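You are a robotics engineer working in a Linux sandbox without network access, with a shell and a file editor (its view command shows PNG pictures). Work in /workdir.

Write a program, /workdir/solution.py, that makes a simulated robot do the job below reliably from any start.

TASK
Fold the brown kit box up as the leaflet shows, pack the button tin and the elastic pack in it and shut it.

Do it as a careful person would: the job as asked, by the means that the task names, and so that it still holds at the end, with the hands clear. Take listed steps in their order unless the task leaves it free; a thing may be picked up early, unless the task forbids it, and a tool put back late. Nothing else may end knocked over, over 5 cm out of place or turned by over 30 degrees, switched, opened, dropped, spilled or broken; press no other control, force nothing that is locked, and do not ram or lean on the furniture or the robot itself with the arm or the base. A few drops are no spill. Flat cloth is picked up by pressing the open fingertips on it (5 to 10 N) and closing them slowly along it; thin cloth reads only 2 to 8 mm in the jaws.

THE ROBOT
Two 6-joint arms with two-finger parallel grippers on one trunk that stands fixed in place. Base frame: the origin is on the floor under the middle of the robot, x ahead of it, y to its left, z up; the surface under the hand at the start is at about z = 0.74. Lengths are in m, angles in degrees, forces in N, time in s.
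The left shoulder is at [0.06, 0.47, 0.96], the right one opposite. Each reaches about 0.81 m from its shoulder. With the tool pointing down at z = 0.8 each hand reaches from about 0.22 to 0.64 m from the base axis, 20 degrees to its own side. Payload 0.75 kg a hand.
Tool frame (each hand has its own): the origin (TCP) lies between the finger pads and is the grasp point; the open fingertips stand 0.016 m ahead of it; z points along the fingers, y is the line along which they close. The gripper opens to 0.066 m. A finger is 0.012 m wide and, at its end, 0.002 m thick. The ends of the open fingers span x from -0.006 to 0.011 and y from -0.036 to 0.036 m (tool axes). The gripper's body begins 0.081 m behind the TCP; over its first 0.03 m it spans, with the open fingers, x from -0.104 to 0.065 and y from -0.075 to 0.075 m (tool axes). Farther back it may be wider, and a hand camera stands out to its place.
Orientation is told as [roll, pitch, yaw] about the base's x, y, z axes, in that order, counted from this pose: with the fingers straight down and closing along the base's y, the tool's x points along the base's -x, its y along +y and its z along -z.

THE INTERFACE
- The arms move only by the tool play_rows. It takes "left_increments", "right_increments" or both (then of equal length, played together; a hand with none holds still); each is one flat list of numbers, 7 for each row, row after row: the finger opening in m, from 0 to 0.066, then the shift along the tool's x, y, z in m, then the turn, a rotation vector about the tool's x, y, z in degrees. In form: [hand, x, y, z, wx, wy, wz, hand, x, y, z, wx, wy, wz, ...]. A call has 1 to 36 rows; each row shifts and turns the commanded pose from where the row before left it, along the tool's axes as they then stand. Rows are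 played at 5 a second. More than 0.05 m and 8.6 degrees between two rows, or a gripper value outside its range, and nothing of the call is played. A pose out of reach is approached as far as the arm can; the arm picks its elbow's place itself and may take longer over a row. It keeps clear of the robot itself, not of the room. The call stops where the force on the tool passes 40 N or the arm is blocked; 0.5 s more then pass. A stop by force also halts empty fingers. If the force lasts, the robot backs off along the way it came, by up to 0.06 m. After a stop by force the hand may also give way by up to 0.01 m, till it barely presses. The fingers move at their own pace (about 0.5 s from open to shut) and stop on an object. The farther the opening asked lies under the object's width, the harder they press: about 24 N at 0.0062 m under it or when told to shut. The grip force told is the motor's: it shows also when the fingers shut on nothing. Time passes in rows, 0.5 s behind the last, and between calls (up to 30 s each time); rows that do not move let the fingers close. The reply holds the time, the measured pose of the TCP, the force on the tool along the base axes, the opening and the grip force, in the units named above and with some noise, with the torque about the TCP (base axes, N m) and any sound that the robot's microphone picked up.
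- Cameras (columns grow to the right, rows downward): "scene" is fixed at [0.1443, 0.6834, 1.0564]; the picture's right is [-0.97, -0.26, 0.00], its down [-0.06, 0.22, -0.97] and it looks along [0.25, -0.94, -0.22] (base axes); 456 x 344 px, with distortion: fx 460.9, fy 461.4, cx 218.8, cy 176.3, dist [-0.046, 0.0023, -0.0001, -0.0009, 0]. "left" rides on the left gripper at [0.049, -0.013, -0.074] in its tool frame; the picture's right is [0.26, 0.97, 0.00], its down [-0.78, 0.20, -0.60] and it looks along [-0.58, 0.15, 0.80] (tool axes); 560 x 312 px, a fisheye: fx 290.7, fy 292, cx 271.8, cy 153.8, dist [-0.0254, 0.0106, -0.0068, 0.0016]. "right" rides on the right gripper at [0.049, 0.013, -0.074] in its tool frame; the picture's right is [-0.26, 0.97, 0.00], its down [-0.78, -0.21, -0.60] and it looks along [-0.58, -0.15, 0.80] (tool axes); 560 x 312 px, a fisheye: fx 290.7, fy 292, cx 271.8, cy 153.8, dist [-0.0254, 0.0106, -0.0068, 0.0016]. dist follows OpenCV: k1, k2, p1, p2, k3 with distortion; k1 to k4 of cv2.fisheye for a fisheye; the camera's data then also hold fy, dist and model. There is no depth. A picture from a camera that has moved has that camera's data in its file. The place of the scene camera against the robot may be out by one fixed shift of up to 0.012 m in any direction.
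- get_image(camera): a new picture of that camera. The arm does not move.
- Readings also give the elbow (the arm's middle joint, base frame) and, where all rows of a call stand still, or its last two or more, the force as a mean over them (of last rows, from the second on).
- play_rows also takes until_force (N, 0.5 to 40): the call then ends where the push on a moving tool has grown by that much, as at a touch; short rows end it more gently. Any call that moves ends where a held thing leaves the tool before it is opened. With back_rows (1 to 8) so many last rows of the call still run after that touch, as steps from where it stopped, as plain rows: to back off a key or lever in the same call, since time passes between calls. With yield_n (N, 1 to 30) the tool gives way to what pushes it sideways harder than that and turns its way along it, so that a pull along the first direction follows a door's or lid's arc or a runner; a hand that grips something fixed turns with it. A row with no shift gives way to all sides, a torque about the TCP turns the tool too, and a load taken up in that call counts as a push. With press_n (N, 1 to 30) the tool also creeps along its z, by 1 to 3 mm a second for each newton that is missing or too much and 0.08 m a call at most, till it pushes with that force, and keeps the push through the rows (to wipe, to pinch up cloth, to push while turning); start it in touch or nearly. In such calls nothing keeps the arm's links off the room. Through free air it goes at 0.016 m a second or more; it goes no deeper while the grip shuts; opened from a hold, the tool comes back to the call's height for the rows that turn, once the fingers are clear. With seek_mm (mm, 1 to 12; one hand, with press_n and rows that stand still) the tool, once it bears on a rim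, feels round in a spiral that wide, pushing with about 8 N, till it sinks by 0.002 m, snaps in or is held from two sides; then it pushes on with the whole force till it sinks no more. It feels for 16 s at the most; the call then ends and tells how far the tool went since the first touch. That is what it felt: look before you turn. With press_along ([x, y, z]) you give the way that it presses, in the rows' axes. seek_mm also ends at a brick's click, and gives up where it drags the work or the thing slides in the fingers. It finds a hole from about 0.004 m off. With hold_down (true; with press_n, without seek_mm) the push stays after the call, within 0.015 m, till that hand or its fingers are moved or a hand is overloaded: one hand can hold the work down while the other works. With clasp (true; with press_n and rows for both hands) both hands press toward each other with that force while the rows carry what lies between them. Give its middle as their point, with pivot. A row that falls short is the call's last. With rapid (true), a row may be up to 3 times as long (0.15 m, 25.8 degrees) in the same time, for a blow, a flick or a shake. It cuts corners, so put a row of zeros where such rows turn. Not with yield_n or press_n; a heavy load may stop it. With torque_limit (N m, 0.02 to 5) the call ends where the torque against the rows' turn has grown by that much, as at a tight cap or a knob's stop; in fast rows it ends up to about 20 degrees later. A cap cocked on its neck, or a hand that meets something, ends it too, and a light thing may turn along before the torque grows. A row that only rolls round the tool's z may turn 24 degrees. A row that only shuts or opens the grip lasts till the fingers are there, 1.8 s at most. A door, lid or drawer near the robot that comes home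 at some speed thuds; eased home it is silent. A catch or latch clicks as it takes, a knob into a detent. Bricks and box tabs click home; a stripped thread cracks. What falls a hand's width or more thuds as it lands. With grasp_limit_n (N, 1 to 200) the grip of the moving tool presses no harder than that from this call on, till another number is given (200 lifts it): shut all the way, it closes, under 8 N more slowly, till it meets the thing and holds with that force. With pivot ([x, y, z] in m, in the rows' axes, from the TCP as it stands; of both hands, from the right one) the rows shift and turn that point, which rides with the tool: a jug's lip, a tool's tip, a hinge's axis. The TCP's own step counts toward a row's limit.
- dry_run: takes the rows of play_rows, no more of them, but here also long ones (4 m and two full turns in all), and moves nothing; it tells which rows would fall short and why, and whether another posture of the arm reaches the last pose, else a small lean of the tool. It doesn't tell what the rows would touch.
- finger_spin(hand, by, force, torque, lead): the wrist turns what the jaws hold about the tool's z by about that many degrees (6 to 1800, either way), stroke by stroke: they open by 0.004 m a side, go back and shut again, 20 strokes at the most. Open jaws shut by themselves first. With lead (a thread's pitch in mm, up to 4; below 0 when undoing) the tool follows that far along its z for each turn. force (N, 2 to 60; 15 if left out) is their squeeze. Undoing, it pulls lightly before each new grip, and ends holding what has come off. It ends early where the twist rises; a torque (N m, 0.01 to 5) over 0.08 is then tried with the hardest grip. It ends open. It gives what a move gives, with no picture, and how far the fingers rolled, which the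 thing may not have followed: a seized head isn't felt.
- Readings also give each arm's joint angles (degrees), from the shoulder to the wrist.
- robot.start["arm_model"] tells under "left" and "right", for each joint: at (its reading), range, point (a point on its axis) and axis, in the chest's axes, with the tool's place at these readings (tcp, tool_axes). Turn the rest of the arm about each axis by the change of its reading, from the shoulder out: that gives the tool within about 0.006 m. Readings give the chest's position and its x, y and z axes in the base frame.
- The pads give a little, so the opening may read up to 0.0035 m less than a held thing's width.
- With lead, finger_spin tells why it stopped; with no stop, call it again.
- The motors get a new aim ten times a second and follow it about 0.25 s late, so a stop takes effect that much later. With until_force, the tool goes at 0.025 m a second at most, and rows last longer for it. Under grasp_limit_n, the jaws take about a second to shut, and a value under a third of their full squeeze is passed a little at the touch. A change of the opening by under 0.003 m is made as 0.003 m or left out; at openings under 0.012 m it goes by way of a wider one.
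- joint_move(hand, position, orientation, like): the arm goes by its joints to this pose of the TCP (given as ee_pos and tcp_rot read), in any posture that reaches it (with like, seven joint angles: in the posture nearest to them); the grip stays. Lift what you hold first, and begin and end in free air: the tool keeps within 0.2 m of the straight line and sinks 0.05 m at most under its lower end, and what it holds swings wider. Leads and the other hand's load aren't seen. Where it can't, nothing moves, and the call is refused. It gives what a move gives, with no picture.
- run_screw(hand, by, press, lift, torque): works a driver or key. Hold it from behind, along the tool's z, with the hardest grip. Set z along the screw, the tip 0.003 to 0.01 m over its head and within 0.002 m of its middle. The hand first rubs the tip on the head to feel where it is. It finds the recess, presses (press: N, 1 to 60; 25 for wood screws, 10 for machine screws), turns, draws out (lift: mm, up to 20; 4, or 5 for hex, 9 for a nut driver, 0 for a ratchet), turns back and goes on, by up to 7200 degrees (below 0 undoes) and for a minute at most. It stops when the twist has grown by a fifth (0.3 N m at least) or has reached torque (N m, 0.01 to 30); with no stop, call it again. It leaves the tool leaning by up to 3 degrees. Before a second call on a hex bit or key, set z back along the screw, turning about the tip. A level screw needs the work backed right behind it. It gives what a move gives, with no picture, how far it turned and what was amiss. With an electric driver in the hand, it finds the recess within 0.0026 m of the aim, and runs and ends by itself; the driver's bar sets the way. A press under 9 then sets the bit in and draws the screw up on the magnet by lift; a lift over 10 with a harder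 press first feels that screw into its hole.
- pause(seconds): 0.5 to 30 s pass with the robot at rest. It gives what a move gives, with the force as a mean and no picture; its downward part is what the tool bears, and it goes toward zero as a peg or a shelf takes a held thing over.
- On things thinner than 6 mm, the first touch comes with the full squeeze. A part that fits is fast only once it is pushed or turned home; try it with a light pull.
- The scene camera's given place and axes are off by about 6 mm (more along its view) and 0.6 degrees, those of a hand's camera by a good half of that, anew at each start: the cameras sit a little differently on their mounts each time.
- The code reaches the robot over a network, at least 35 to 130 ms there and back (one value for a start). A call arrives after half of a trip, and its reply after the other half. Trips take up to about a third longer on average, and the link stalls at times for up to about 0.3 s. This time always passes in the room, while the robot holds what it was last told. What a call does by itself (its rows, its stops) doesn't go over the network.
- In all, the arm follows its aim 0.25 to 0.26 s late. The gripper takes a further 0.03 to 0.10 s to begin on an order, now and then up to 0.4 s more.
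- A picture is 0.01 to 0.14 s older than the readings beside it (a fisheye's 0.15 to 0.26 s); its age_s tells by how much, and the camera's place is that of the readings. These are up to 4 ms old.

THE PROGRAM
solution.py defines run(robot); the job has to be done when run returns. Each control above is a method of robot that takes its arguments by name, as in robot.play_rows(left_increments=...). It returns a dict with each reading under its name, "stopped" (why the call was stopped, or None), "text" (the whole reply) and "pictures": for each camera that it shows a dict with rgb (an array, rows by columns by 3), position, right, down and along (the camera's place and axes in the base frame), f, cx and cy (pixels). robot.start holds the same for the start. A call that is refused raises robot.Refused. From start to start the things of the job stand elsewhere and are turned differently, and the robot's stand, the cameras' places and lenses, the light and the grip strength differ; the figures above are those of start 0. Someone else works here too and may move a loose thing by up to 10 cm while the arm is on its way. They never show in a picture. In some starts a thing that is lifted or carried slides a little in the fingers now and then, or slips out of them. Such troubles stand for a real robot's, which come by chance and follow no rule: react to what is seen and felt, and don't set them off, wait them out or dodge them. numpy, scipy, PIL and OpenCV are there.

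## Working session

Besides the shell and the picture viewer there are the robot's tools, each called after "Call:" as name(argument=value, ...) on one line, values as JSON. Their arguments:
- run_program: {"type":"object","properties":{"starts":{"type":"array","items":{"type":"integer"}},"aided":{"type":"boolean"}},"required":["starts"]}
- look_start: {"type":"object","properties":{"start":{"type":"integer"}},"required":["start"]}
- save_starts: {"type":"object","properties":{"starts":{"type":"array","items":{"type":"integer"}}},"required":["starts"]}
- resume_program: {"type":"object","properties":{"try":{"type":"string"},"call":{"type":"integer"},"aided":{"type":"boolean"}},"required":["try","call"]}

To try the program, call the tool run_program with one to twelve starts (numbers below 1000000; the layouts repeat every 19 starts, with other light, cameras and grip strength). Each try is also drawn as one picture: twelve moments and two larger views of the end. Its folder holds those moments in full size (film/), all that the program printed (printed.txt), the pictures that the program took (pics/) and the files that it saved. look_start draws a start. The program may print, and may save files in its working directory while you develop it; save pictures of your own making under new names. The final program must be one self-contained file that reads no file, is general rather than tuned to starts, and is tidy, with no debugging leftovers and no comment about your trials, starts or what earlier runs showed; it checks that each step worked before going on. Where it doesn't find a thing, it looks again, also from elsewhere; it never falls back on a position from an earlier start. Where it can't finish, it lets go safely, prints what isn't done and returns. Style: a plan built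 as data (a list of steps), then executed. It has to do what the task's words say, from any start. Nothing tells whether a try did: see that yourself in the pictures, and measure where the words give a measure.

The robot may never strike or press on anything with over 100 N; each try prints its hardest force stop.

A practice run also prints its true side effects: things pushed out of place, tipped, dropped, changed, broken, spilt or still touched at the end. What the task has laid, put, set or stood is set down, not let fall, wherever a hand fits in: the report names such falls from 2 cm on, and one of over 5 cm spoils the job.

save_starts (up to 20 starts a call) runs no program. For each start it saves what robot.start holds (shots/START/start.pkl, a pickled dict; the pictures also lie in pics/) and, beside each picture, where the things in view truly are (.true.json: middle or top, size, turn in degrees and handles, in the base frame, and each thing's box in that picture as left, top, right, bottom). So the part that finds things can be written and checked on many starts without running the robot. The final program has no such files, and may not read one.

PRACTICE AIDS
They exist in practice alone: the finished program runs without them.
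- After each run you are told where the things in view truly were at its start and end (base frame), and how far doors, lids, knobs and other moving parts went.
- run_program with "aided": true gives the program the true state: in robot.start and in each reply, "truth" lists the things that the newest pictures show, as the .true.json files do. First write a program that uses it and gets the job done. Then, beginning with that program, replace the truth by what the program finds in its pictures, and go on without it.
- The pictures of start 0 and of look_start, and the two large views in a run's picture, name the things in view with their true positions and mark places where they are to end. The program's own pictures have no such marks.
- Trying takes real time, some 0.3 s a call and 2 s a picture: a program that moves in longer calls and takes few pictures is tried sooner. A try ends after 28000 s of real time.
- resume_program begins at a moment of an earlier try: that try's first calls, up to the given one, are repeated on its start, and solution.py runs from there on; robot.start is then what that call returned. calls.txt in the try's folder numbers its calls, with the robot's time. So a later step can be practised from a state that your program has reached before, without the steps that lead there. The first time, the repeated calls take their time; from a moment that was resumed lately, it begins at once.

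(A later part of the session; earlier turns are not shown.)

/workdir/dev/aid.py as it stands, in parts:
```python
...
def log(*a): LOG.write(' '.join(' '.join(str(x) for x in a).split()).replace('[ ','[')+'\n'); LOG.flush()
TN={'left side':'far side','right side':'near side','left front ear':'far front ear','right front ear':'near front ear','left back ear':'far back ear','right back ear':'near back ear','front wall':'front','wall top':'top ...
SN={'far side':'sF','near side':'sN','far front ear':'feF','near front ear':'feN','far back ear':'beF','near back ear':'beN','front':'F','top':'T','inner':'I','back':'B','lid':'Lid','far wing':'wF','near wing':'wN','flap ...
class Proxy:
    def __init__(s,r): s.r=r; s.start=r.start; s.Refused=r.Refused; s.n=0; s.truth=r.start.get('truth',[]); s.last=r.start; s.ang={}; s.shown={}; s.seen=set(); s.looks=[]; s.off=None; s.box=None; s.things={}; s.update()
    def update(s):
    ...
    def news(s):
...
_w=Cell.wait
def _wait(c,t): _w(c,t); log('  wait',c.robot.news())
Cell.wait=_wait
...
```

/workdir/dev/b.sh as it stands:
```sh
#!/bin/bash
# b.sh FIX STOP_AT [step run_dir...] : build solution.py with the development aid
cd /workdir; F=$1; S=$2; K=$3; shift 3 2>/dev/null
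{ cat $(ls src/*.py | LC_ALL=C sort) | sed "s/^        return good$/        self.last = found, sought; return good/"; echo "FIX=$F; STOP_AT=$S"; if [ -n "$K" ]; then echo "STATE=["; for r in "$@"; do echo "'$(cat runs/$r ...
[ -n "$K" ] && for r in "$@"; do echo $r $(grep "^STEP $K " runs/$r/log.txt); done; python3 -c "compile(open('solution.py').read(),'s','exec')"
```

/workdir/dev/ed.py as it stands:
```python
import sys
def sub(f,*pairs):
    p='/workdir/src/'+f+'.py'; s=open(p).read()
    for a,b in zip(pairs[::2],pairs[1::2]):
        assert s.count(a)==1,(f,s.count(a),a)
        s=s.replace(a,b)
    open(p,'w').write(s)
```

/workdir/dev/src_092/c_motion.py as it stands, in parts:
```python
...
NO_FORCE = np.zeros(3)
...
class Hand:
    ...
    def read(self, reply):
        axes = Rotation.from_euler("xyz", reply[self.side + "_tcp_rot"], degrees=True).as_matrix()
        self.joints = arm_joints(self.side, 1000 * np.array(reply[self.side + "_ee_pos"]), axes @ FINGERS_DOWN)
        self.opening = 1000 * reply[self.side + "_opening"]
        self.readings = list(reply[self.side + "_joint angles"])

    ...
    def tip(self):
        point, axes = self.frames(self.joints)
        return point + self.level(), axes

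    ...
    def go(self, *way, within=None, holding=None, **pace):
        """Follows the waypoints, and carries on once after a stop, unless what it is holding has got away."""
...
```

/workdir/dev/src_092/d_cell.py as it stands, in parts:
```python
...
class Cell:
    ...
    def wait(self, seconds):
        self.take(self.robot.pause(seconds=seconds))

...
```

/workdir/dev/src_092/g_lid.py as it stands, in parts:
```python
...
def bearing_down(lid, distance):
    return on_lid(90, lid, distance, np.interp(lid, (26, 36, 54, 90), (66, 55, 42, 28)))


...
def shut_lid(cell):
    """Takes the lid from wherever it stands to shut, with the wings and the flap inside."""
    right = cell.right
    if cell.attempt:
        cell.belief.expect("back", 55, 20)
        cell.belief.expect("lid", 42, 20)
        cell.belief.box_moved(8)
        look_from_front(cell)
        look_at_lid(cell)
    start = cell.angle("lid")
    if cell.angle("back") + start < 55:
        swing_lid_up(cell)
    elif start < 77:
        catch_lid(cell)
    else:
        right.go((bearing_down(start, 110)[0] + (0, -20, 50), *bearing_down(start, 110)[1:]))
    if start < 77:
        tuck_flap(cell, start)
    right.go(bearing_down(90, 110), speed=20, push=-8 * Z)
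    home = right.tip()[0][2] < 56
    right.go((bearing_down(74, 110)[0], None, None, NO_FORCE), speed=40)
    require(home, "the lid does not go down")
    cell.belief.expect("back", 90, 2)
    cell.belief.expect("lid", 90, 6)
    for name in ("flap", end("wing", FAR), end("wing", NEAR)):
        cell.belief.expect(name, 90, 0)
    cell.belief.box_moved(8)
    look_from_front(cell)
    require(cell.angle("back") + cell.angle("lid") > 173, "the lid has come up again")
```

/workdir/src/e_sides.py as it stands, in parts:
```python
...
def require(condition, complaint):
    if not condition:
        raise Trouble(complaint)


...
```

Call:
run_program(starts=[174,163,164,166,167,168,169,184], aided=true)

```text
start 174: the program ran to its end; ended at 757 s after 558 calls; force stops 0; side effects: none; picture: runs/094_start174/film.png
truly, at the start (base frame, m): brown kit box middle [0.449, -0.103, 0.741], turned -180.0 degrees; button tin middle [0.456, 0.234, 0.755], turned 40.0 degrees; brown kit box inside top [0.449, -0.104, 0.743], turned -180.0 degrees; elastic pack middle [0.407, 0.302, 0.755], turned 31.0 degrees; notions tray middle [0.432, 0.268, 0.746], turned 36.0 degrees; brown kit box right side middle [0.328, -0.103, 0.741], turned to 0.0 degrees (shut 90.0, open 0.0); brown kit box right front ear middle [0.328, 0.01, 0.741], turned to -0.0 degrees (shut 90.0, open 0.0); brown kit box right back ear middle [0.328, -0.214, 0.741], turned to 0.0 degrees (shut 90.0, open 0.0); brown kit box front wall middle [0.449, 0.009, 0.741], turned to -0.0 degrees (shut 90.0, open 0.0); brown kit box wall top middle [0.449, 0.036, 0.741], turned to -0.0 degrees (shut 90.0, open 0.0); brown kit box inner wall middle [0.449, 0.064, 0.741], turned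 to -0.0 degrees (shut 90.0, open 0.0); brown kit box back wall middle [0.449, -0.214, 0.741], turned to -0.0 degrees (shut 90.0, open 0.0); brown kit box right lid wing middle [0.338, -0.323, 0.741], turned to 0.0 degrees (shut 90.0, open 0.0); brown kit box left side middle [0.57, -0.103, 0.741], turned to 0.0 degrees (shut 90.0, open 0.0); brown kit box left front ear middle [0.57, 0.01, 0.741], turned to -0.0 degrees (shut 90.0, open 0.0)
truly, at the end (base frame, m): brown kit box wall top middle [0.342, -0.024, 0.79], turned to 91.9 degrees (shut 90.0, open 0.0); brown kit box front wall middle [0.342, -0.021, 0.766], turned to 89.4 degrees (shut 90.0, open 0.0); brown kit box lid flap middle [0.343, -0.032, 0.772], turned to 87.6 degrees (shut 90.0, open 0.0); brown kit box back wall middle [0.35, -0.195, 0.766], turned to 87.3 degrees (shut 90.0, open 0.0); notions tray middle [0.432, 0.268, 0.746], turned 36.0 degrees; brown kit box lid middle [0.346, -0.115, 0.792], turned to 91.9 degrees (shut 90.0, open 0.0); brown kit box right side middle [0.249, -0.112, 0.766], turned to 89.8 degrees (shut 90.0, open 0.0); brown kit box left side middle [0.442, -0.103, 0.766], turned to 89.6 degrees (shut 90.0, open 0.0)
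truly, parts that move: brown kit box right side turns from 90 (shut) to 0 (open) degrees: 0 at the start, 0 to 151.8 on the way, 89.8 at the end; brown kit box right front ear turns from 90 (shut) to 0 (open) degrees: -0 at the start, -48.1 to 148.5 on the way, 89.6 at the end; brown kit box right back ear turns from 90 (shut) to 0 (open) degrees: 0 at the start, -48.9 to 154.4 on the way, 89.4 at the end; brown kit box front wall turns from 90 (shut) to 0 (open) degrees: -0 at the start, -0 to 90.5 on the way, 89.4 at the end; brown kit box wall top turns from 90 (shut) to 0 (open) degrees: -0 at the start, -0 to 101.3 on the way, 91.9 at the end; brown kit box inner wall turns from 90 (shut) to 0 (open) degrees: -0 at the start, -0 to 109.1 on the way, 87.3 at the end; brown kit box back wall turns from 90 (shut) to 0 (open) degrees: -0 at the start, -1.7 to 90.5 on the way, 87.3 at the end; brown kit box right lid wing turns from 90 (shut) to 0 (open) degrees: 0 at the start, 0 to 149.5 on the way, 89 at the end
The box is folded, packed and shut.

start 163: the program ran to its end; ended at 822 s after 601 calls; force stops 0; side effects: none; picture: runs/094_start163/film.png
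truly, at the start (base frame, m): brown kit box middle [0.453, -0.21, 0.741], turned -177.0 degrees; button tin middle [0.374, 0.091, 0.755], turned -21.0 degrees; brown kit box inside top [0.453, -0.212, 0.743], turned -177.0 degrees; elastic pack middle [0.409, 0.167, 0.755], turned -30.0 degrees; brown kit box back wall middle [0.458, -0.321, 0.741], turned to -0.0 degrees (shut 90.0, open 0.0); brown kit box lid middle [0.463, -0.427, 0.741], turned to 0.0 degrees (shut 90.0, open 0.0); brown kit box right back ear middle [0.337, -0.326, 0.741], turned to 0.0 degrees (shut 90.0, open 0.0); brown kit box right lid wing middle [0.352, -0.436, 0.741], turned to 0.0 degrees (shut 90.0, open 0.0); brown kit box left back ear middle [0.579, -0.315, 0.741], turned to 0.0 degrees (shut 90.0, open 0.0); brown kit box left lid wing middle [0.574, -0.425, 0.741], turned to 0.0 degrees (shut 90.0, open 0.0); brown kit box lid flap middle [0.468, -0.529, 0.741], turned to 0.0 degrees (shut 90.0, open 0.0); brown kit box right side middle [0.332, -0.216, 0.741], turned to 0.0 degrees (shut 90.0, open 0.0); brown kit box left side middle [0.574, -0.204, 0.741], turned to 0.0 degrees (shut 90.0, open 0.0); notions tray middle [0.392, 0.129, 0.746], turned -25.0 degrees; brown kit box right front ear middle [0.327, -0.103, 0.741], turned to -0.0 degrees (shut 90.0, open 0.0); brown kit box inner wall middle [0.445, -0.044, 0.741], turned to -0.0 degrees (shut 90.0, open 0.0)
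truly, at the end (base frame, m): brown kit box wall top middle [0.339, -0.027, 0.79], turned to 90.6 degrees (shut 90.0, open 0.0); notions tray middle [0.392, 0.129, 0.746], turned -25.0 degrees; brown kit box front wall middle [0.339, -0.023, 0.766], turned to 89.4 degrees (shut 90.0, open 0.0); brown kit box inner wall middle [0.339, -0.03, 0.766], turned to 88.5 degrees (shut 90.0, open 0.0); brown kit box back wall middle [0.347, -0.197, 0.766], turned to 89.7 degrees (shut 90.0, open 0.0); brown kit box lid middle [0.343, -0.115, 0.787], turned to 92.6 degrees (shut 90.0, open 0.0); brown kit box right lid wing middle [0.251, -0.117, 0.768], turned to 88.4 degrees (shut 90.0, open 0.0); brown kit box right side middle [0.246, -0.114, 0.766], turned to 89.7 degrees (shut 90.0, open 0.0); brown kit box left side middle [0.439, -0.106, 0.766], turned to 89.5 degrees (shut 90.0, open 0.0)
truly, parts that move: brown kit box back wall turns from 90 (shut) to 0 (open) degrees: -0 at the start, -1.8 to 90.5 on the way, 89.7 at the end; brown kit box lid turns from 90 (shut) to 0 (open) degrees: 0 at the start, -7.1 to 92.6 on the way, 92.6 at the end; brown kit box right back ear turns from 90 (shut) to 0 (open) degrees: 0 at the start, -49.4 to 154.2 on the way, 90.1 at the end; brown kit box right lid wing turns from 90 (shut) to 0 (open) degrees: 0 at the start, 0 to 148.5 on the way, 88.4 at the end; brown kit box left back ear turns from 90 (shut) to 0 (open) degrees: 0 at the start, -33.6 to 152.8 on the way, 89.6 at the end; brown kit box left lid wing turns from 90 (shut) to 0 (open) degrees: 0 at the start, 0 to 144.3 on the way, 87.9 at the end; brown kit box lid flap turns from 90 (shut) to 0 (open) degrees: 0 at the start, -22.4 to 142.4 on the way, 87.5 at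 the end; brown kit box right side turns from 90 (shut) to 0 (open) degrees: 0 at the start, 0 to 152 on the way, 89.7 at the end
The box is folded, packed and shut.

start 164: the program ran to its end; ended at 790 s after 590 calls; force stops 0; side effects: none; picture: runs/094_start164/film.png
truly, at the start (base frame, m): brown kit box middle [0.412, -0.047, 0.741], turned 164.0 degrees; button tin middle [0.44, 0.3, 0.755], turned 96.0 degrees; brown kit box inside top [0.412, -0.049, 0.743], turned 164.0 degrees; elastic pack middle [0.356, 0.297, 0.755], turned 87.0 degrees; notions tray middle [0.398, 0.298, 0.746], turned 92.0 degrees; brown kit box right side middle [0.296, -0.013, 0.741], turned to 0.0 degrees (shut 90.0, open 0.0); brown kit box right back ear middle [0.265, -0.119, 0.741], turned to 0.0 degrees (shut 90.0, open 0.0); brown kit box right front ear middle [0.328, 0.095, 0.741], turned to -0.0 degrees (shut 90.0, open 0.0); brown kit box inner wall middle [0.459, 0.112, 0.741], turned to -0.0 degrees (shut 90.0, open 0.0); brown kit box back wall middle [0.381, -0.154, 0.741], turned to -0.0 degrees (shut 90.0, open 0.0); brown kit box wall top middle [0.452, 0.086, 0.741], turned to -0.0 degrees (shut 90.0, open 0.0); brown kit box front wall middle [0.444, 0.059, 0.741], turned to -0.0 degrees (shut 90.0, open 0.0); brown kit box right lid wing middle [0.243, -0.227, 0.741], turned to 0.0 degrees (shut 90.0, open 0.0); brown kit box lid middle [0.351, -0.256, 0.741], turned to 0.0 degrees (shut 90.0, open 0.0); brown kit box left side middle [0.529, -0.082, 0.741], turned to 0.0 degrees (shut 90.0, open 0.0); brown kit box left back ear middle [0.497, -0.188, 0.741], turned to 0.0 degrees (shut 90.0, open 0.0)
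truly, at the end (base frame, m): brown kit box wall top middle [0.341, -0.03, 0.79], turned to 91.2 degrees (shut 90.0, open 0.0); brown kit box front wall middle [0.341, -0.026, 0.766], turned to 89.4 degrees (shut 90.0, open 0.0); brown kit box inner wall middle [0.342, -0.033, 0.766], turned to 87.9 degrees (shut 90.0, open 0.0); brown kit box lid flap middle [0.342, -0.038, 0.767], turned to 86.1 degrees (shut 90.0, open 0.0); brown kit box back wall middle [0.35, -0.201, 0.766], turned to 87.5 degrees (shut 90.0, open 0.0); brown kit box lid middle [0.346, -0.12, 0.789], turned to 93.6 degrees (shut 90.0, open 0.0); notions tray middle [0.398, 0.298, 0.746], turned 92.0 degrees; brown kit box right lid wing middle [0.254, -0.122, 0.77], turned to 89.1 degrees (shut 90.0, open 0.0); brown kit box right side middle [0.249, -0.118, 0.766], turned to 90.3 degrees (shut 90.0, open 0.0); brown kit box left side middle [0.442, -0.108, 0.766], turned to 89.7 degrees (shut 90.0, open 0.0); kit box leaflet middle [0.745, 0.026, 0.873], turned -89.0 degrees
truly, parts that move: brown kit box right side turns from 90 (shut) to 0 (open) degrees: 0 at the start, 0 to 153.5 on the way, 90.3 at the end; brown kit box right back ear turns from 90 (shut) to 0 (open) degrees: 0 at the start, -54.8 to 153 on the way, 89.5 at the end; brown kit box right front ear turns from 90 (shut) to 0 (open) degrees: -0 at the start, -51.7 to 148.9 on the way, 89.6 at the end; brown kit box inner wall turns from 90 (shut) to 0 (open) degrees: -0 at the start, -0 to 109.5 on the way, 87.9 at the end; brown kit box back wall turns from 90 (shut) to 0 (open) degrees: -0 at the start, -1.7 to 90.5 on the way, 87.5 at the end; brown kit box wall top turns from 90 (shut) to 0 (open) degrees: -0 at the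 start, -0 to 101.2 on the way, 91.2 at the end; brown kit box front wall turns from 90 (shut) to 0 (open) degrees: -0 at the start, -0 to 90.5 on the way, 89.4 at the end; brown kit box right lid wing turns from 90 (shut) to 0 (open) degrees: 0 at the start, 0 to 149.6 on the way, 89.1 at the end
shut the lid: the lid has come up again
The box is folded, packed and shut.

start 166: the program ran to its end; ended at 805 s after 606 calls; force stops 0; side effects: none; picture: runs/094_start166/film.png
truly, at the start (base frame, m): brown kit box middle [0.346, -0.139, 0.741], turned -179.0 degrees; button tin middle [0.355, 0.258, 0.755], turned 171.0 degrees; brown kit box inside top [0.346, -0.141, 0.743], turned -179.0 degrees; elastic pack middle [0.336, 0.176, 0.755], turned 162.0 degrees; brown kit box left side middle [0.467, -0.137, 0.741], turned to 0.0 degrees (shut 90.0, open 0.0); brown kit box back wall middle [0.349, -0.251, 0.741], turned to -0.0 degrees (shut 90.0, open 0.0); brown kit box left back ear middle [0.47, -0.247, 0.741], turned to 0.0 degrees (shut 90.0, open 0.0); brown kit box front wall middle [0.344, -0.028, 0.741], turned to -0.0 degrees (shut 90.0, open 0.0); brown kit box right side middle [0.225, -0.142, 0.741], turned to -0.0 degrees (shut 90.0, open 0.0); brown kit box left front ear middle [0.465, -0.024, 0.741], turned to -0.0 degrees (shut 90.0, open 0.0); brown kit box wall top middle [0.343, 0.0, 0.741], turned to -0.0 degrees (shut 90.0, open 0.0); brown kit box right back ear middle [0.228, -0.253, 0.741], turned to 0.0 degrees (shut 90.0, open 0.0); brown kit box lid middle [0.351, -0.357, 0.741], turned to 0.0 degrees (shut 90.0, open 0.0); brown kit box inner wall middle [0.342, 0.027, 0.741], turned to -0.0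 degrees (shut 90.0, open 0.0); brown kit box left lid wing middle [0.462, -0.357, 0.741], turned to 0.0 degrees (shut 90.0, open 0.0); brown kit box right front ear middle [0.223, -0.03, 0.741], turned to -0.0 degrees (shut 90.0, open 0.0)
truly, at the end (base frame, m): brown kit box wall top middle [0.344, -0.025, 0.79], turned to 92.8 degrees (shut 90.0, open 0.0); notions tray middle [0.345, 0.217, 0.746], turned 167.0 degrees; brown kit box front wall middle [0.344, -0.022, 0.766], turned to 89.4 degrees (shut 90.0, open 0.0); brown kit box lid flap middle [0.345, -0.033, 0.771], turned to 87.3 degrees (shut 90.0, open 0.0); brown kit box back wall middle [0.354, -0.196, 0.766], turned to 87.4 degrees (shut 90.0, open 0.0); brown kit box lid middle [0.35, -0.116, 0.791], turned to 92.2 degrees (shut 90.0, open 0.0); brown kit box right lid wing middle [0.257, -0.118, 0.772], turned to 88.1 degrees (shut 90.0, open 0.0); brown kit box left side middle [0.446, -0.103, 0.766], turned to 89.7 degrees (shut 90.0, open 0.0); brown kit box right side middle [0.253, -0.114, 0.766], turned to 90.2 degrees (shut 90.0, open 0.0); kit box leaflet middle [0.734, -0.05, 0.873], turned -101.0 degrees
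truly, parts that move: brown kit box left side turns from 90 (shut) to 0 (open) degrees: 0 at the start, -0.2 to 147.4 on the way, 89.7 at the end; brown kit box back wall turns from 90 (shut) to 0 (open) degrees: -0 at the start, -1.7 to 90.5 on the way, 87.4 at the end; brown kit box left back ear turns from 90 (shut) to 0 (open) degrees: 0 at the start, -30.5 to 154.1 on the way, 89.4 at the end; brown kit box front wall turns from 90 (shut) to 0 (open) degrees: -0 at the start, -0 to 90.6 on the way, 89.4 at the end; brown kit box right side turns from 90 (shut) to 0 (open) degrees: -0 at the start, -0 to 153 on the way, 90.2 at the end; brown kit box left front ear turns from 90 (shut) to 0 (open) degrees: -0 at the start, -30.5 to 146.9 on the way, 89.6 at the end; brown kit box wall top turns from 90 (shut) to 0 (open) degrees: -0 at the start, -0 to 100.4 on the way, 92.8 at the end; brown kit box right back ear turns from 90 (shut) to 0 (open) degrees: 0 at the start, -53.2 to 155.3 on the way, 89.4 at the end
shut the lid: the lid has come up again
The box is folded, packed and shut.

start 167: the program ran to its end; ended at 754 s after 556 calls; force stops 1, the hardest at 40 N; side effects: none; picture: runs/094_start167/film.png
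truly, at the start (base frame, m): brown kit box middle [0.329, -0.136, 0.741], turned 159.0 degrees; button tin middle [0.353, 0.207, 0.755], turned -3.0 degrees; brown kit box inside top [0.328, -0.137, 0.743], turned 159.0 degrees; elastic pack middle [0.363, 0.29, 0.755], turned -12.0 degrees; notions tray middle [0.358, 0.248, 0.746], turned -7.0 degrees; brown kit box inner wall middle [0.39, 0.019, 0.741], turned to -0.0 degrees (shut 90.0, open 0.0); brown kit box wall top middle [0.38, -0.006, 0.741], turned to -0.0 degrees (shut 90.0, open 0.0); brown kit box right side middle [0.216, -0.092, 0.741], turned to 0.0 degrees (shut 90.0, open 0.0); brown kit box right front ear middle [0.257, 0.013, 0.741], turned to -0.0 degrees (shut 90.0, open 0.0); brown kit box front wall middle [0.369, -0.032, 0.741], turned to -0.0 degrees (shut 90.0, open 0.0); brown kit box right back ear middle [0.176, -0.195, 0.741], turned to 0.0 degrees (shut 90.0, open 0.0); brown kit box back wall middle [0.289, -0.239, 0.741], turned to -0.0 degrees (shut 90.0, open 0.0); brown kit box left side middle [0.442, -0.18, 0.741], turned to 0.0 degrees (shut 90.0, open 0.0); brown kit box left front ear middle [0.483, -0.075, 0.741], turned to -0.0 degrees (shut 90.0, open 0.0); brown kit box left back ear middle [0.401, -0.283, 0.741], turned to 0.0 degrees (shut 90.0, open 0.0); brown kit box right lid wing middle [0.145, -0.301, 0.741], turned to 0.0 degrees (shut 90.0, open 0.0)
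truly, at the end (base frame, m): brown kit box wall top middle [0.337, -0.027, 0.79], turned to 91.7 degrees (shut 90.0, open 0.0); brown kit box front wall middle [0.337, -0.023, 0.766], turned to 89.4 degrees (shut 90.0, open 0.0); brown kit box lid flap middle [0.337, -0.035, 0.774], turned to 88.0 degrees (shut 90.0, open 0.0); brown kit box back wall middle [0.343, -0.198, 0.766], turned to 87.3 degrees (shut 90.0, open 0.0); notions tray middle [0.358, 0.248, 0.746], turned -7.0 degrees; brown kit box lid middle [0.34, -0.118, 0.792], turned to 91.4 degrees (shut 90.0, open 0.0); brown kit box right lid wing middle [0.248, -0.117, 0.773], turned to 89.9 degrees (shut 90.0, open 0.0); brown kit box right side middle [0.244, -0.114, 0.766], turned to 90.3 degrees (shut 90.0, open 0.0); brown kit box left side middle [0.436, -0.107, 0.766], turned to 90.2 degrees (shut 90.0, open 0.0); kit box leaflet middle [0.647, -0.111, 0.873], turned -86.0 degrees
truly, parts that move: brown kit box inner wall turns from 90 (shut) to 0 (open) degrees: -0 at the start, -0 to 109.6 on the way, 87.5 at the end; brown kit box wall top turns from 90 (shut) to 0 (open) degrees: -0 at the start, -0 to 102.7 on the way, 91.7 at the end; brown kit box right side turns from 90 (shut) to 0 (open) degrees: 0 at the start, 0 to 153.2 on the way, 90.3 at the end; brown kit box right front ear turns from 90 (shut) to 0 (open) degrees: -0 at the start, -49.9 to 146.3 on the way, 89.6 at the end; brown kit box front wall turns from 90 (shut) to 0 (open) degrees: -0 at the start, -0 to 90.4 on the way, 89.4 at the end; brown kit box right back ear turns from 90 (shut) to 0 (open) degrees: 0 at the start, -53.9 to 156.4 on the way, 89.4 at the end; brown kit box back wall turns from 90 (shut) to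 0 (open) degrees: -0 at the start, -1.8 to 90.5 on the way, 87.3 at the end; brown kit box left side turns from 90 (shut) to 0 (open) degrees: 0 at the start, 0 to 155.2 on the way, 90.2 at the end
The box is folded, packed and shut.

start 168: the program ran to its end; ended at 758 s after 564 calls; force stops 0; side effects: none; picture: runs/094_start168/film.png
truly, at the start (base frame, m): brown kit box middle [0.384, -0.229, 0.741], turned 180.0 degrees; button tin middle [0.453, 0.174, 0.755], turned 177.0 degrees; brown kit box inside top [0.384, -0.231, 0.743], turned 180.0 degrees; elastic pack middle [0.443, 0.09, 0.755], turned 168.0 degrees; brown kit box right side middle [0.263, -0.228, 0.741], turned to 0.0 degrees (shut 90.0, open 0.0); brown kit box back wall middle [0.383, -0.34, 0.741], turned to -0.0 degrees (shut 90.0, open 0.0); brown kit box front wall middle [0.385, -0.118, 0.741], turned to -0.0 degrees (shut 90.0, open 0.0); brown kit box right back ear middle [0.262, -0.339, 0.741], turned to 0.0 degrees (shut 90.0, open 0.0); brown kit box right front ear middle [0.264, -0.116, 0.741], turned to -0.0 degrees (shut 90.0, open 0.0); notions tray middle [0.448, 0.132, 0.746], turned 173.0 degrees; brown kit box wall top middle [0.385, -0.09, 0.741], turned to -0.0 degrees (shut 90.0, open 0.0); brown kit box inner wall middle [0.385, -0.062, 0.741], turned to -0.0 degrees (shut 90.0, open 0.0); brown kit box left side middle [0.505, -0.23, 0.741], turned to 0.0 degrees (shut 90.0, open 0.0); brown kit box left back ear middle [0.504, -0.34, 0.741], turned to 0.0 degrees (shut 90.0, open 0.0); brown kit box left front ear middle [0.506, -0.117, 0.741], turned to -0.0 degrees (shut 90.0, open 0.0); brown kit box lid middle [0.382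, -0.446, 0.741], turned to 0.0 degrees (shut 90.0, open 0.0)
truly, at the end (base frame, m): brown kit box wall top middle [0.337, -0.027, 0.79], turned to 92.1 degrees (shut 90.0, open 0.0); brown kit box front wall middle [0.337, -0.024, 0.766], turned to 89.4 degrees (shut 90.0, open 0.0); brown kit box lid flap middle [0.338, -0.035, 0.772], turned to 87.5 degrees (shut 90.0, open 0.0); brown kit box inner wall middle [0.337, -0.031, 0.766], turned to 87.1 degrees (shut 90.0, open 0.0); notions tray middle [0.448, 0.132, 0.746], turned 173.0 degrees; brown kit box back wall middle [0.343, -0.198, 0.766], turned to 87.4 degrees (shut 90.0, open 0.0); brown kit box lid middle [0.34, -0.118, 0.791], turned to 92.0 degrees (shut 90.0, open 0.0); brown kit box right lid wing middle [0.248, -0.117, 0.772], turned to 89.7 degrees (shut 90.0, open 0.0); brown kit box right side middle [0.244, -0.114, 0.766], turned to 89.9 degrees (shut 90.0, open 0.0); brown kit box left side middle [0.437, -0.107, 0.766], turned to 89.9 degrees (shut 90.0, open 0.0)
truly, parts that move: brown kit box right side turns from 90 (shut) to 0 (open) degrees: 0 at the start, 0 to 152.4 on the way, 89.9 at the end; brown kit box back wall turns from 90 (shut) to 0 (open) degrees: -0 at the start, -1.7 to 90.5 on the way, 87.4 at the end; brown kit box front wall turns from 90 (shut) to 0 (open) degrees: -0 at the start, -0 to 90.5 on the way, 89.4 at the end; brown kit box right back ear turns from 90 (shut) to 0 (open) degrees: 0 at the start, -51.1 to 153.1 on the way, 89.4 at the end; brown kit box right front ear turns from 90 (shut) to 0 (open) degrees: -0 at the start, -48.2 to 146.4 on the way, 89.6 at the end; brown kit box wall top turns from 90 (shut) to 0 (open) degrees: -0 at the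 start, -0 to 103.3 on the way, 92.1 at the end; brown kit box inner wall turns from 90 (shut) to 0 (open) degrees: -0 at the start, -0 to 109.9 on the way, 87.1 at the end; brown kit box left side turns from 90 (shut) to 0 (open) degrees: 0 at the start, 0 to 152.7 on the way, 89.9 at the end
The box is folded, packed and shut.

start 169: the program ran to its end; ended at 777 s after 554 calls; force stops 0; side effects: none; picture: runs/094_start169/film.png
truly, at the start (base frame, m): brown kit box middle [0.358, -0.217, 0.741], turned -172.0 degrees; button tin middle [0.419, 0.142, 0.755], turned 48.0 degrees; brown kit box inside top [0.358, -0.219, 0.743], turned -172.0 degrees; elastic pack middle [0.361, 0.202, 0.755], turned 39.0 degrees; notions tray middle [0.39, 0.172, 0.746], turned 44.0 degrees; brown kit box left side middle [0.478, -0.199, 0.741], turned to 0.0 degrees (shut 90.0, open 0.0); brown kit box back wall middle [0.374, -0.327, 0.741], turned to -0.0 degrees (shut 90.0, open 0.0); brown kit box front wall middle [0.341, -0.107, 0.741], turned to -0.0 degrees (shut 90.0, open 0.0); brown kit box inner wall middle [0.333, -0.053, 0.741], turned to -0.0 degrees (shut 90.0, open 0.0); brown kit box left back ear middle [0.494, -0.309, 0.741], turned to 0.0 degrees (shut 90.0, open 0.0); brown kit box left front ear middle [0.461, -0.088, 0.741], turned to -0.0 degrees (shut 90.0, open 0.0); brown kit box wall top middle [0.337, -0.08, 0.741], turned to -0.0 degrees (shut 90.0, open 0.0); brown kit box right side middle [0.238, -0.235, 0.741], turned to 0.0 degrees (shut 90.0, open 0.0); kit box leaflet middle [0.671, -0.277, 0.873], turned -79.0 degrees; brown kit box right back ear middle [0.255, -0.345, 0.741], turned to 0.0 degrees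 (shut 90.0, open 0.0); brown kit box right front ear middle [0.222, -0.124, 0.741], turned to -0.0 degrees (shut 90.0, open 0.0)
truly, at the end (base frame, m): brown kit box wall top middle [0.342, -0.038, 0.79], turned to 91.5 degrees (shut 90.0, open 0.0); brown kit box lid flap middle [0.342, -0.047, 0.776], turned to 88.4 degrees (shut 90.0, open 0.0); notions tray middle [0.39, 0.172, 0.746], turned 44.0 degrees; brown kit box front wall middle [0.342, -0.035, 0.766], turned to 89.4 degrees (shut 90.0, open 0.0); brown kit box back wall middle [0.349, -0.21, 0.766], turned to 87.3 degrees (shut 90.0, open 0.0); brown kit box lid middle [0.345, -0.129, 0.793], turned to 90.8 degrees (shut 90.0, open 0.0); brown kit box right lid wing middle [0.253, -0.129, 0.774], turned to 89.4 degrees (shut 90.0, open 0.0); brown kit box right side middle [0.249, -0.126, 0.766], turned to 90.3 degrees (shut 90.0, open 0.0); brown kit box left side middle [0.442, -0.118, 0.766], turned to 89.7 degrees (shut 90.0, open 0.0); kit box leaflet middle [0.671, -0.277, 0.873], turned -79.0 degrees; yellow t-shirt middle [0.709, 0.265, 0.776], its own corners (two of the hem, then the upper outer ends) [[0.705, 0.344, 0.745], [0.713, 0.272, 0.745], [0.611, 0.216, 0.745], [0.786, 0.32, 0.745]], the middle of its top edge [0.686, 0.181, 0.749], 21% lying open
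truly, parts that move: brown kit box left side turns from 90 (shut) to 0 (open) degrees: 0 at the start, 0 to 147.4 on the way, 89.7 at the end; brown kit box back wall turns from 90 (shut) to 0 (open) degrees: -0 at the start, -1.8 to 90.6 on the way, 87.3 at the end; brown kit box front wall turns from 90 (shut) to 0 (open) degrees: -0 at the start, -0 to 90.5 on the way, 89.4 at the end; brown kit box inner wall turns from 90 (shut) to 0 (open) degrees: -0 at the start, -0 to 109.7 on the way, 87.7 at the end; brown kit box left back ear turns from 90 (shut) to 0 (open) degrees: 0 at the start, -30.6 to 151 on the way, 89.4 at the end; brown kit box left front ear turns from 90 (shut) to 0 (open) degrees: -0 at the start, -30.7 to 144.9 on the way, 89.6 at the end; brown kit box wall top turns from 90 (shut) to 0 (open) degrees: -0 at the start, -0 to 101.7 on the way, 91.5 at the end; brown kit box right side turns from 90 (shut) to 0 (open) degrees: 0 at the start, 0 to 153.9 on the way, 90.3 at the end
The box is folded, packed and shut.

start 184: the program ran to its end; ended at 738 s after 549 calls; force stops 0; side effects: none; picture: runs/094_start184/film.png
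truly, at the start (base frame, m): brown kit box middle [0.343, -0.135, 0.741], turned 176.0 degrees; button tin middle [0.401, 0.27, 0.755], turned 98.0 degrees; brown kit box inside top [0.343, -0.136, 0.743], turned 176.0 degrees; elastic pack middle [0.317, 0.264, 0.755], turned 89.0 degrees; brown kit box front wall middle [0.351, -0.024, 0.741], turned to -0.0 degrees (shut 90.0, open 0.0); brown kit box wall top middle [0.353, 0.004, 0.741], turned to -0.0 degrees (shut 90.0, open 0.0); brown kit box right side middle [0.222, -0.126, 0.741], turned to 0.0 degrees (shut 90.0, open 0.0); brown kit box left side middle [0.464, -0.143, 0.741], turned to 0.0 degrees (shut 90.0, open 0.0); brown kit box inner wall middle [0.355, 0.031, 0.741], turned to -0.0 degrees (shut 90.0, open 0.0); brown kit box right front ear middle [0.231, -0.014, 0.741], turned to -0.0 degrees (shut 90.0, open 0.0); brown kit box back wall middle [0.335, -0.246, 0.741], turned to -0.0 degrees (shut 90.0, open 0.0); brown kit box left front ear middle [0.472, -0.031, 0.741], turned to -0.0 degrees (shut 90.0, open 0.0); brown kit box right back ear middle [0.215, -0.237, 0.741], turned to 0.0 degrees (shut 90.0, open 0.0); brown kit box left back ear middle [0.456, -0.254, 0.741], turned to 0.0 degrees (shut 90.0, open 0.0); notions tray middle [0.359, 0.267, 0.746], turned 94.0 degrees; kit box leaflet middle [0.645, -0.148, 0.873], turned -74.0 degrees
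truly, at the end (base frame, m): brown kit box wall top middle [0.341, -0.025, 0.79], turned to 92.6 degrees (shut 90.0, open 0.0); brown kit box front wall middle [0.341, -0.021, 0.766], turned to 89.4 degrees (shut 90.0, open 0.0); brown kit box lid flap middle [0.341, -0.033, 0.774], turned to 87.9 degrees (shut 90.0, open 0.0); brown kit box back wall middle [0.349, -0.196, 0.766], turned to 87.3 degrees (shut 90.0, open 0.0); notions tray middle [0.359, 0.267, 0.746], turned 94.0 degrees; brown kit box lid middle [0.345, -0.115, 0.792], turned to 91.5 degrees (shut 90.0, open 0.0); brown kit box right lid wing middle [0.253, -0.116, 0.773], turned to 89.2 degrees (shut 90.0, open 0.0); brown kit box right side middle [0.248, -0.113, 0.766], turned to 89.9 degrees (shut 90.0, open 0.0); brown kit box left side middle [0.441, -0.104, 0.766], turned to 89.6 degrees (shut 90.0, open 0.0); kit box leaflet middle [0.645, -0.148, 0.873], turned -74.0 degrees; yellow t-shirt middle [0.659, 0.365, 0.776], its own corners (two of the hem, then the upper outer ends) [[0.655, 0.444, 0.745], [0.663, 0.372, 0.745], [0.561, 0.316, 0.745], [0.736, 0.42, 0.745]], the middle of its top edge [0.636, 0.281, 0.749], 21% lying open; laundry tray middle [0.65, 0.368, 0.777], turned -180.0 degrees
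truly, parts that move: brown kit box front wall turns from 90 (shut) to 0 (open) degrees: -0 at the start, -0 to 90.5 on the way, 89.4 at the end; brown kit box wall top turns from 90 (shut) to 0 (open) degrees: -0 at the start, -0 to 103.3 on the way, 92.6 at the end; brown kit box right side turns from 90 (shut) to 0 (open) degrees: 0 at the start, 0 to 152.5 on the way, 89.9 at the end; brown kit box left side turns from 90 (shut) to 0 (open) degrees: 0 at the start, 0 to 148.5 on the way, 89.6 at the end; brown kit box inner wall turns from 90 (shut) to 0 (open) degrees: -0 at the start, -0 to 109.3 on the way, 86.6 at the end; brown kit box right front ear turns from 90 (shut) to 0 (open) degrees: -0 at the start, -50.3 to 145.5 on the way, 89.6 at the end; brown kit box back wall turns from 90 (shut) to 0 (open) degrees: -0 at the start, -1.8 to 90.5 on the way, 87.3 at the end; brown kit box left front ear turns from 90 (shut) to 0 (open) degrees: -0 at the start, -35 to 147.3 on the way, 89.6 at the end
The box is folded, packed and shut.
```

```bash
cd /workdir; for s in 164 166; do grep -B6 -A8 "PRINT shut" runs/094_start$s/log.txt | cut -c1-170 | grep -v lambda; grep -A30 "PRINT shut" runs/094_start$s/log.txt | grep -v lambda | tail -n +2 | cut -c1-150 | head -16; echo; done; grep -B3 -A3 STOP runs/094_start167/log.txt | cut -c1-150; for r in runs/094*; do echo $r; grep -oE "^[a-z_<>]+:[0-9]+ [lr].*(kit|not|lau)\[[^]]*\]" $r/log.txt | sed -E 's/ e \[.*(kit|not|lau)\[/ \1[/' | cut -c1-100 | tr '\n' ';'; echo; done
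```

```text
bear:1505 r [6 21 67] e [6 -2 4] f [-6 -9 6] g0.0 Lid=80 Fl=111
tuck_flap:1513 l [-10 172 114] e [0 0 -1] f [6 -9 -5] g19.3 Fl=96
shut_lid:1534 r [1 21 47] e [1 -2 -5] f [-2 -4 4] g0.0 Lid=92 Fl=88
shut_lid:1536 r [-1 17 79] e [-1 -2 -3] f [3 4 -6] g0.0 B=86 Lid=81 Fl=91
look_from_fr:908 l [-25 209 172] e [0 -1 2] f [-4 9 0] g66.1
LOOK 35 l ok 288 343 err [-2.9 -0.2 0.1]
PRINT shut the lid: the lid has come up again
look_from_fr:908 l [-26 210 172] e [-1 0 2] f [1 1 3] g66.1
look_from_fr:908 l [-26 210 172] e [-1 0 2] f [1 1 3] g66.1
LOOK 36 l ok 306 361 err [-3.1 0.1 0.1] beF 85/89~1
look_at_lid:1329 r [1 -331 251] e [1 -1 1] f [0 2 -5] g65.8
LOOK 37 r ok 344 346 err [-2.6 -0.8 0.2]
shut_lid:1531 r [1 3 121] e [1 1 1] f [-3 -5 2] g0.0
shut_lid:1534 r [0 23 47] e [0 0 -5] f [0 -2 4] g0.0 B=89 Lid=94 Fl=86
shut_lid:1536 r [-1 18 80] e [-1 -1 -2] f [2 3 -5] g0.0
look_from_fr:908 l [-27 209 171] e [-2 -1 1] f [-5 9 -2] g66.1
LOOK 38 l ok 211 257 err [-4. -1.4 0.3] Lid 89/94~1 Fl 90/86~0
PRINT The box is folded, packed and shut.
END t 790 sN=90 beN=90 feN=90 I=88 B=88 T=91 F=89 wN=89 Lid=94 sF=90 beF=89 wF=88 Fl=86 feF=90

bear:1505 r [4 22 67] e [4 -1 3] f [-5 -7 5] g0.0 Lid=81 Fl=111
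tuck_flap:1513 l [-10 172 115] e [0 -1 -1] f [7 -8 -3] g19.2 Fl=96
shut_lid:1534 r [-1 21 47] e [-1 -3 -5] f [-1 -3 4] g0.0 Lid=92 Fl=88
shut_lid:1536 r [-1 15 80] e [-1 -4 -3] f [1 1 -6] g0.0 B=86 Lid=78 Fl=85
look_from_fr:908 l [-24 210 171] e [1 0 1] f [-5 10 -2] g65.9
LOOK 34 l ok 262 375 err [1.4 -1.7 -0.1] Fl 90/85~0 T 90/93~0 I 90/86~0
PRINT shut the lid: the lid has come up again
look_from_fr:908 l [-25 210 171] e [0 0 1] f [1 -1 3] g65.9
look_from_fr:908 l [-25 210 171] e [0 0 1] f [1 -1 3] g65.9
LOOK 35 l ok 172 263 err [1.5 -1.1 0.3] T 90/93~0 Lid 45/53~7 Fl 90/85~0 I 90/86~0 B 59/52~5
look_at_lid:1329 r [0 -331 251] e [0 -1 1] f [1 0 -5] g65.9
LOOK 36 r ok 119 148 err [2. -1.3 0.3] T 90/93~0 I 90/86~0 Fl 90/85~0 Lid 46/53~3 B 58/52~2
catch_lid:1491 l [-9 118 71] e [1 -1 1] f [-6 8 3] g30.0
catch_lid:1492 l [-8 80 39] e [2 -1 1] f [-4 8 3] g24.0 box 347 -114 2
catch_lid:1494 r [1 -121 119] e [1 -1 -1] f [-5 -2 4] g0.0 but[386 -103 753 -88 0] ela[308 -105 753 -89 0]
catch_lid:1495 r [1 -37 101] e [1 -1 0] f [0 -2 -6] g0.0 B=80 beF=94 Lid=60
bear:1505 r [1 -28 95] e [1 1 1] f [-6 -3 3] g0.0 B=83 beF=89 Lid=63
bear:1505 r [1 -22 91] e [1 0 0] f [-6 -5 2] g0.0 Lid=67
tuck_flap:1509 l [-10 82 38] e [0 1 -3] f [1 2 -5] g16.7
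bear:1505 r [3 -9 88] e [3 -2 1] f [-4 -6 3] g0.0 box 348 -112 3 B=86 Lid=69 Fl=97 but[387 -100 753 -88 0]
bear:1505 r [3 4 83] e [3 -2 1] f [-4 -7 4] g0.0 B=90 Fl=105
bear:1505 r [5 12 79] e [5 -3 3] f [-6 -10 6] g0.0 Lid=73
tuck_flap:1511 l [-9 85 37] e [1 2 -5] f [7 -10 -6] g19.4 Lid=76 ela[310 -102 753 -88 0]
bear:1505 r [4 20 72] e [4 -1 3] f [-4 -6 4] g0.0 box 350 -108 3 Lid=78 Fl=109 but[389 -96 753 -87 0]

roll_front:1257 l [-20 72 28] e [0 2 -3] f [2 -3 6] g38.2 I=43 T=86 F=86
roll_front:1257 l [-21 80 17] e [-1 5 -5] f [5 -15 5] g28.4 I=67 T=94 F=89
close_front:1276 l [-21 74 8] e [-1 0 1] f [-2 7 5] g27.7 I=62 T=97
STOP stopped in row 2 (right hand): the force on the tool passed its limit
TEXT stops so far: 1, the hardest at 40 N
TEXT stopped in row 2 (right hand): the force on the tool passed its limit at 40 N (the readings are from after the stop); the commanded pose is now t
close_front:1277 l [-22 76 8] e [-2 -4 1] f [-2 2 -2] g19.8 box 348 -139 3 I=81 T=84 FTI 88.6 84.3 80.6
runs/094_start163
survey:970 r [-30 -51 227] not[392 129 746 -25 0];pinch_ear:1003 r [120 -105 86] kit[748 -116 873 -86 0];hover_over:1663 l [105 263 85] lau[750 268 777 180 0];
runs/094_start164
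survey:970 r [-30 -49 227] not[398 298 746 92 0];hover_over:1654 l [100 466 79] lau[700 468 777 180 0];
runs/094_start166
survey:980 l [-49 337 199] not[346 217 746 167 0];pack:1690 l [-7 291 43] not[345 217 746 167 0];
runs/094_start167
survey:970 r [-30 -49 228] not[358 248 746 -7 0];fold_side:1068 r [130 -22 8] kit[647 -111 873 -86 0];hover_over:1654 l [38 317 98] lau[650 368 777 180 0];pack:1686 l [33 403 9] lau[650 368 777 -180 0];pack:1690 l [31 404 46] lau[650 368 777 180 0];
runs/094_start168
survey:970 r [-30 -51 229] not[448 132 746 173 0];hover_over:1654 l [133 287 99] lau[750 268 777 -180 0];pack:1686 l [119 292 11] lau[749 268 777 180 0];
runs/094_start169
survey:970 r [-30 -50 228] not[390 172 746 44 0];pack:1686 l [87 273 7] lau[700 268 777 180 0];
runs/094_start174
survey:970 r [-28 -50 228] not[432 268 746 36 0];pinch_ear:1003 r [118 -104 83] kit[768 -90 873 -97 0];pack:1686 l [118 348 7] lau[750 368 777 180 0];
runs/094_start184
survey:970 r [-30 -50 228] not[359 267 746 94 0];hover_over:1654 l [68 364 98] lau[650 368 777 -180 0];
```

```bash
cd /workdir && for r in runs/09[14]*/; do echo "$(basename $r | cut -c10-) $(grep -E '^(shut_lid:15(3[0-9]|2[0-9])|tuck_flap:15(1[0-9]|06))' $r/log.txt | tail -n +1 | grep -E 'shut_lid' | sed -E 's/shut_lid:[0-9]+ r //; s/ (but|ela)\[[^]]*\]//g; s/g0.0 //; s/ e \[[^]]*\]//' | tr '\n' '|' | cut -c1-210)"; done; cat dev/mock2.py | head -50
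```

```text
152 [1 22 47] f [-4 -5 7] Lid=92 Fl=88|[1 17 82] f [1 2 -6] B=87 Lid=90|
154 
157 [0 22 47] f [0 -2 4] Lid=92 Fl=88|[-3 18 78] f [0 1 -6] B=87|
160 [1 23 47] f [1 -1 4] Lid=92 Fl=88|[-2 17 79] f [0 0 -5] B=87|
165 [2 24 48] f [1 0 4] Lid=92 Fl=89|[0 19 81] f [4 6 -4] B=87|
170 [-1 21 46] f [-2 -4 4] Lid=92 Fl=88|[-4 17 78] f [0 1 -6] B=87|
163 [1 23 47] f [2 2 5] Lid=92 Fl=88|[0 19 80] f [4 4 -4] g0.0|
164 [1 21 47] f [-2 -4 4] Lid=92 Fl=88|[-1 17 79] f [3 4 -6] B=86 Lid=81 Fl=91|[1 3 121] f [-3 -5 2] g0.0|[0 23 47] f [0 -2 4] B=89 Lid=94 Fl=86|[-1 18 80] f [2 3 -5] g0.0|
166 [-1 21 47] f [-1 -3 4] Lid=92 Fl=88|[-1 15 80] f [1 1 -6] B=86 Lid=78 Fl=85|[0 22 47] f [0 -1 5] Lid=93 Fl=87|[-1 18 80] f [0 1 -6] B=87|
167 [1 22 47] f [-1 -3 5] Lid=92 Fl=88|[0 20 81] f [6 7 -4] B=87|
168 [0 21 47] f [-2 -5 4] Lid=92 Fl=88|[-1 17 80] f [-1 1 -4] B=87|
169 [2 22 47] f [1 -1 5] Lid=92 Fl=88|[0 18 82] f [2 3 -6] box 345 -122 2 B=87|
174 [0 23 46] f [0 -1 3] Lid=92 Fl=88|[0 19 79] f [4 5 -6] B=87|
184 [1 23 48] f [0 -1 4] Lid=92 Fl=88|[0 18 80] f [3 4 -5] B=87|
"""runs src without the robot: reach and joint margins. args: start numbers"""
import sys,pickle,glob,json,traceback
exec(compile(''.join(open(f).read() for f in sorted(glob.glob('/workdir/src/*.py'))),'src','exec'))
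def require(*a): pass
st={}
def play(c,moves):
    c.just_looked=None
    for h,os_ in moves.items():
        f=[x for x in traceback.extract_stack() if x.name not in('go','press','back_off','look','rise','play','settle','together')][-1]
        for o in os_:
            p,R,ax,pt=arm_pose(h.side,o.joints); q=np.degrees(o.joints); tip=p+R@TIP
            low=min((p+R@vec(x,y,z))[2] for x in(-104,65) for y in(-75,75) for z in(-81,-111))-740
            for k,v,bad in (('q4',q[4],q[4]<18),('q4hi',-q[4],q[4]>120),('D',-np.linalg.norm(pt[3]-pt[0]),np.linalg.norm(pt[3]-pt[0])>580),('low',low,low<20),('q5',-abs(q[5]),abs(q[5])>165),('q3',-abs(q[3]),abs(q[3])>150),('x',tip[0],tip[0]<240 and tip[2]<860)):
                if bad: key='%s %s %s'%(f.name,h.side[0],k); st[key]=min(st.get(key,999),v)
        h.order=os_[-1]; h.joints=h.order.joints; h.opening=h.order.opening; c.t+=len(os_)*.2+.7
Cell.play=play; Cell.view=lambda c,h:None; Belief.observe=lambda b,v,*a:True; holds=lambda *a:True
def wait(c,t): c.t+=t
Cell.wait=wait; Hand.anchor=lambda h:None
for s in map(int,sys.argv[1:]):
    T={}
    for cam in ('scene','left','right'):
        t=json.load(open(f'/workdir/shots/{s}/pics/000_{cam}.true.json')); T.update({x['name']:x for x in (t if isinstance(t,list) else t['things'])})
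    class Rob: start=pickle.load(open(f'/workdir/shots/{s}/start.pkl','rb'))
    b=T['brown kit box']; Belief.find=lambda B,*a:B.box_moved(1,1000*np.array(b['centre']),b['yaw']%360-180) or True
    find_thing=lambda c,v,th:(*(1000*np.array(T[th.name]['centre'][:2])),T[th.name]['yaw'])
    c=Cell(Rob); c.t=0; c.clicks=0; st.clear()
    for step in PLAN:
        try: step.action(c,*step.arguments)
        except Trouble as e: print(s,step.title,e)
    clear_hands(c)
    print(s,'t %.0f'%c.t,'; '.join('%s %.0f'%(k,abs(v)) for k,v in st.items()))
```

```bash
cd /workdir && python3 - <<'E'
import sys; sys.path.insert(0,'dev')
from ed import sub
sub('g_lid','''    right.go(bearing_down(90, 110), speed=20, push=-8 * Z)
    home = right.tip()[0][2] < 56
    right.go((bearing_down(74, 110)[0], None, None, NO_FORCE), speed=40)
    require(home, "the lid does not go down")
''','''    point, axes, _ = bearing_down(91, 110)
    right.go((point, axes), speed=20, push=-9 * Z)
    home = right.tip()[0][2] < 56
    cell.wait(20 if home else 1)
    right.go((point + (0, 3, 30), None, None, NO_FORCE), speed=30)
    require(home, "the lid does not go down")
    cell.wait(5)
''')
p='dev/aid.py'; s=open(p).read(); s=s.replace("log('  wait',c.robot.news())","log('  wait',c.robot.news(),*(['BLF %.1f %.1f %.1f'%tuple(c.robot.ang[k] for k in('back','lid','flap'))] if c.robot.step==22 else []))"); open(p,'w').write(s)
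E
dev/b.sh 0 99 22 094_start164 094_start166 091_start152
```

```text
094_start164 STEP 22 shut the lid call 493 t 676
094_start166 STEP 22 shut the lid call 483 t 663
091_start152 STEP 22 shut the lid call 490 t 713
```

Call:
resume_program(try="094_start166", call=483, aided=true)

```text
start 166: the program ran to its end; ended at 765 s after 69 calls; force stops 0; side effects: none; picture: runs/095_start166/film.png
truly, at the start (base frame, m): brown kit box middle [0.346, -0.139, 0.741], turned -179.0 degrees; button tin middle [0.355, 0.258, 0.755], turned 171.0 degrees; brown kit box inside top [0.346, -0.141, 0.743], turned -179.0 degrees; elastic pack middle [0.336, 0.176, 0.755], turned 162.0 degrees; brown kit box left side middle [0.467, -0.137, 0.741], turned to 0.0 degrees (shut 90.0, open 0.0); brown kit box back wall middle [0.349, -0.251, 0.741], turned to -0.0 degrees (shut 90.0, open 0.0); brown kit box left back ear middle [0.47, -0.247, 0.741], turned to 0.0 degrees (shut 90.0, open 0.0); brown kit box front wall middle [0.344, -0.028, 0.741], turned to -0.0 degrees (shut 90.0, open 0.0); brown kit box right side middle [0.225, -0.142, 0.741], turned to -0.0 degrees (shut 90.0, open 0.0); brown kit box left front ear middle [0.465, -0.024, 0.741], turned to -0.0 degrees (shut 90.0, open 0.0); brown kit box wall top middle [0.343, 0.0, 0.741], turned to -0.0 degrees (shut 90.0, open 0.0); brown kit box right back ear middle [0.228, -0.253, 0.741], turned to 0.0 degrees (shut 90.0, open 0.0); brown kit box lid middle [0.351, -0.357, 0.741], turned to 0.0 degrees (shut 90.0, open 0.0); brown kit box inner wall middle [0.342, 0.027, 0.741], turned to -0.0 degrees (shut 90.0, open 0.0); brown kit box left lid wing middle [0.462, -0.357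, 0.741], turned to 0.0 degrees (shut 90.0, open 0.0); brown kit box right front ear middle [0.223, -0.03, 0.741], turned to -0.0 degrees (shut 90.0, open 0.0)
truly, at the end (base frame, m): brown kit box wall top middle [0.342, -0.028, 0.79], turned to 93.3 degrees (shut 90.0, open 0.0); brown kit box front wall middle [0.342, -0.024, 0.766], turned to 89.4 degrees (shut 90.0, open 0.0); notions tray middle [0.345, 0.217, 0.746], turned 167.0 degrees; brown kit box inner wall middle [0.343, -0.032, 0.766], turned to 85.9 degrees (shut 90.0, open 0.0); brown kit box lid flap middle [0.343, -0.036, 0.768], turned to 86.4 degrees (shut 90.0, open 0.0); brown kit box back wall middle [0.351, -0.199, 0.766], turned to 87.4 degrees (shut 90.0, open 0.0); brown kit box lid middle [0.347, -0.118, 0.789], turned to 93.2 degrees (shut 90.0, open 0.0); brown kit box right lid wing middle [0.254, -0.12, 0.77], turned to 88.2 degrees (shut 90.0, open 0.0); brown kit box left side middle [0.443, -0.106, 0.766], turned to 89.7 degrees (shut 90.0, open 0.0); brown kit box right side middle [0.25, -0.116, 0.766], turned to 90.2 degrees (shut 90.0, open 0.0); kit box leaflet middle [0.734, -0.05, 0.873], turned -101.0 degrees
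truly, parts that move: brown kit box left side turns from 90 (shut) to 0 (open) degrees: 0 at the start, -0.2 to 147.4 on the way, 89.7 at the end; brown kit box back wall turns from 90 (shut) to 0 (open) degrees: -0 at the start, -1.7 to 90.5 on the way, 87.4 at the end; brown kit box left back ear turns from 90 (shut) to 0 (open) degrees: 0 at the start, -30.5 to 154.1 on the way, 89.4 at the end; brown kit box front wall turns from 90 (shut) to 0 (open) degrees: -0 at the start, -0 to 90.6 on the way, 89.4 at the end; brown kit box right side turns from 90 (shut) to 0 (open) degrees: -0 at the start, -0 to 153 on the way, 90.2 at the end; brown kit box left front ear turns from 90 (shut) to 0 (open) degrees: -0 at the start, -30.5 to 146.9 on the way, 89.6 at the end; brown kit box wall top turns from 90 (shut) to 0 (open) degrees: -0 at the start, -0 to 100.4 on the way, 93.3 at the end; brown kit box right back ear turns from 90 (shut) to 0 (open) degrees: 0 at the start, -53.2 to 155.3 on the way, 89.4 at the end
The box is folded, packed and shut.
```

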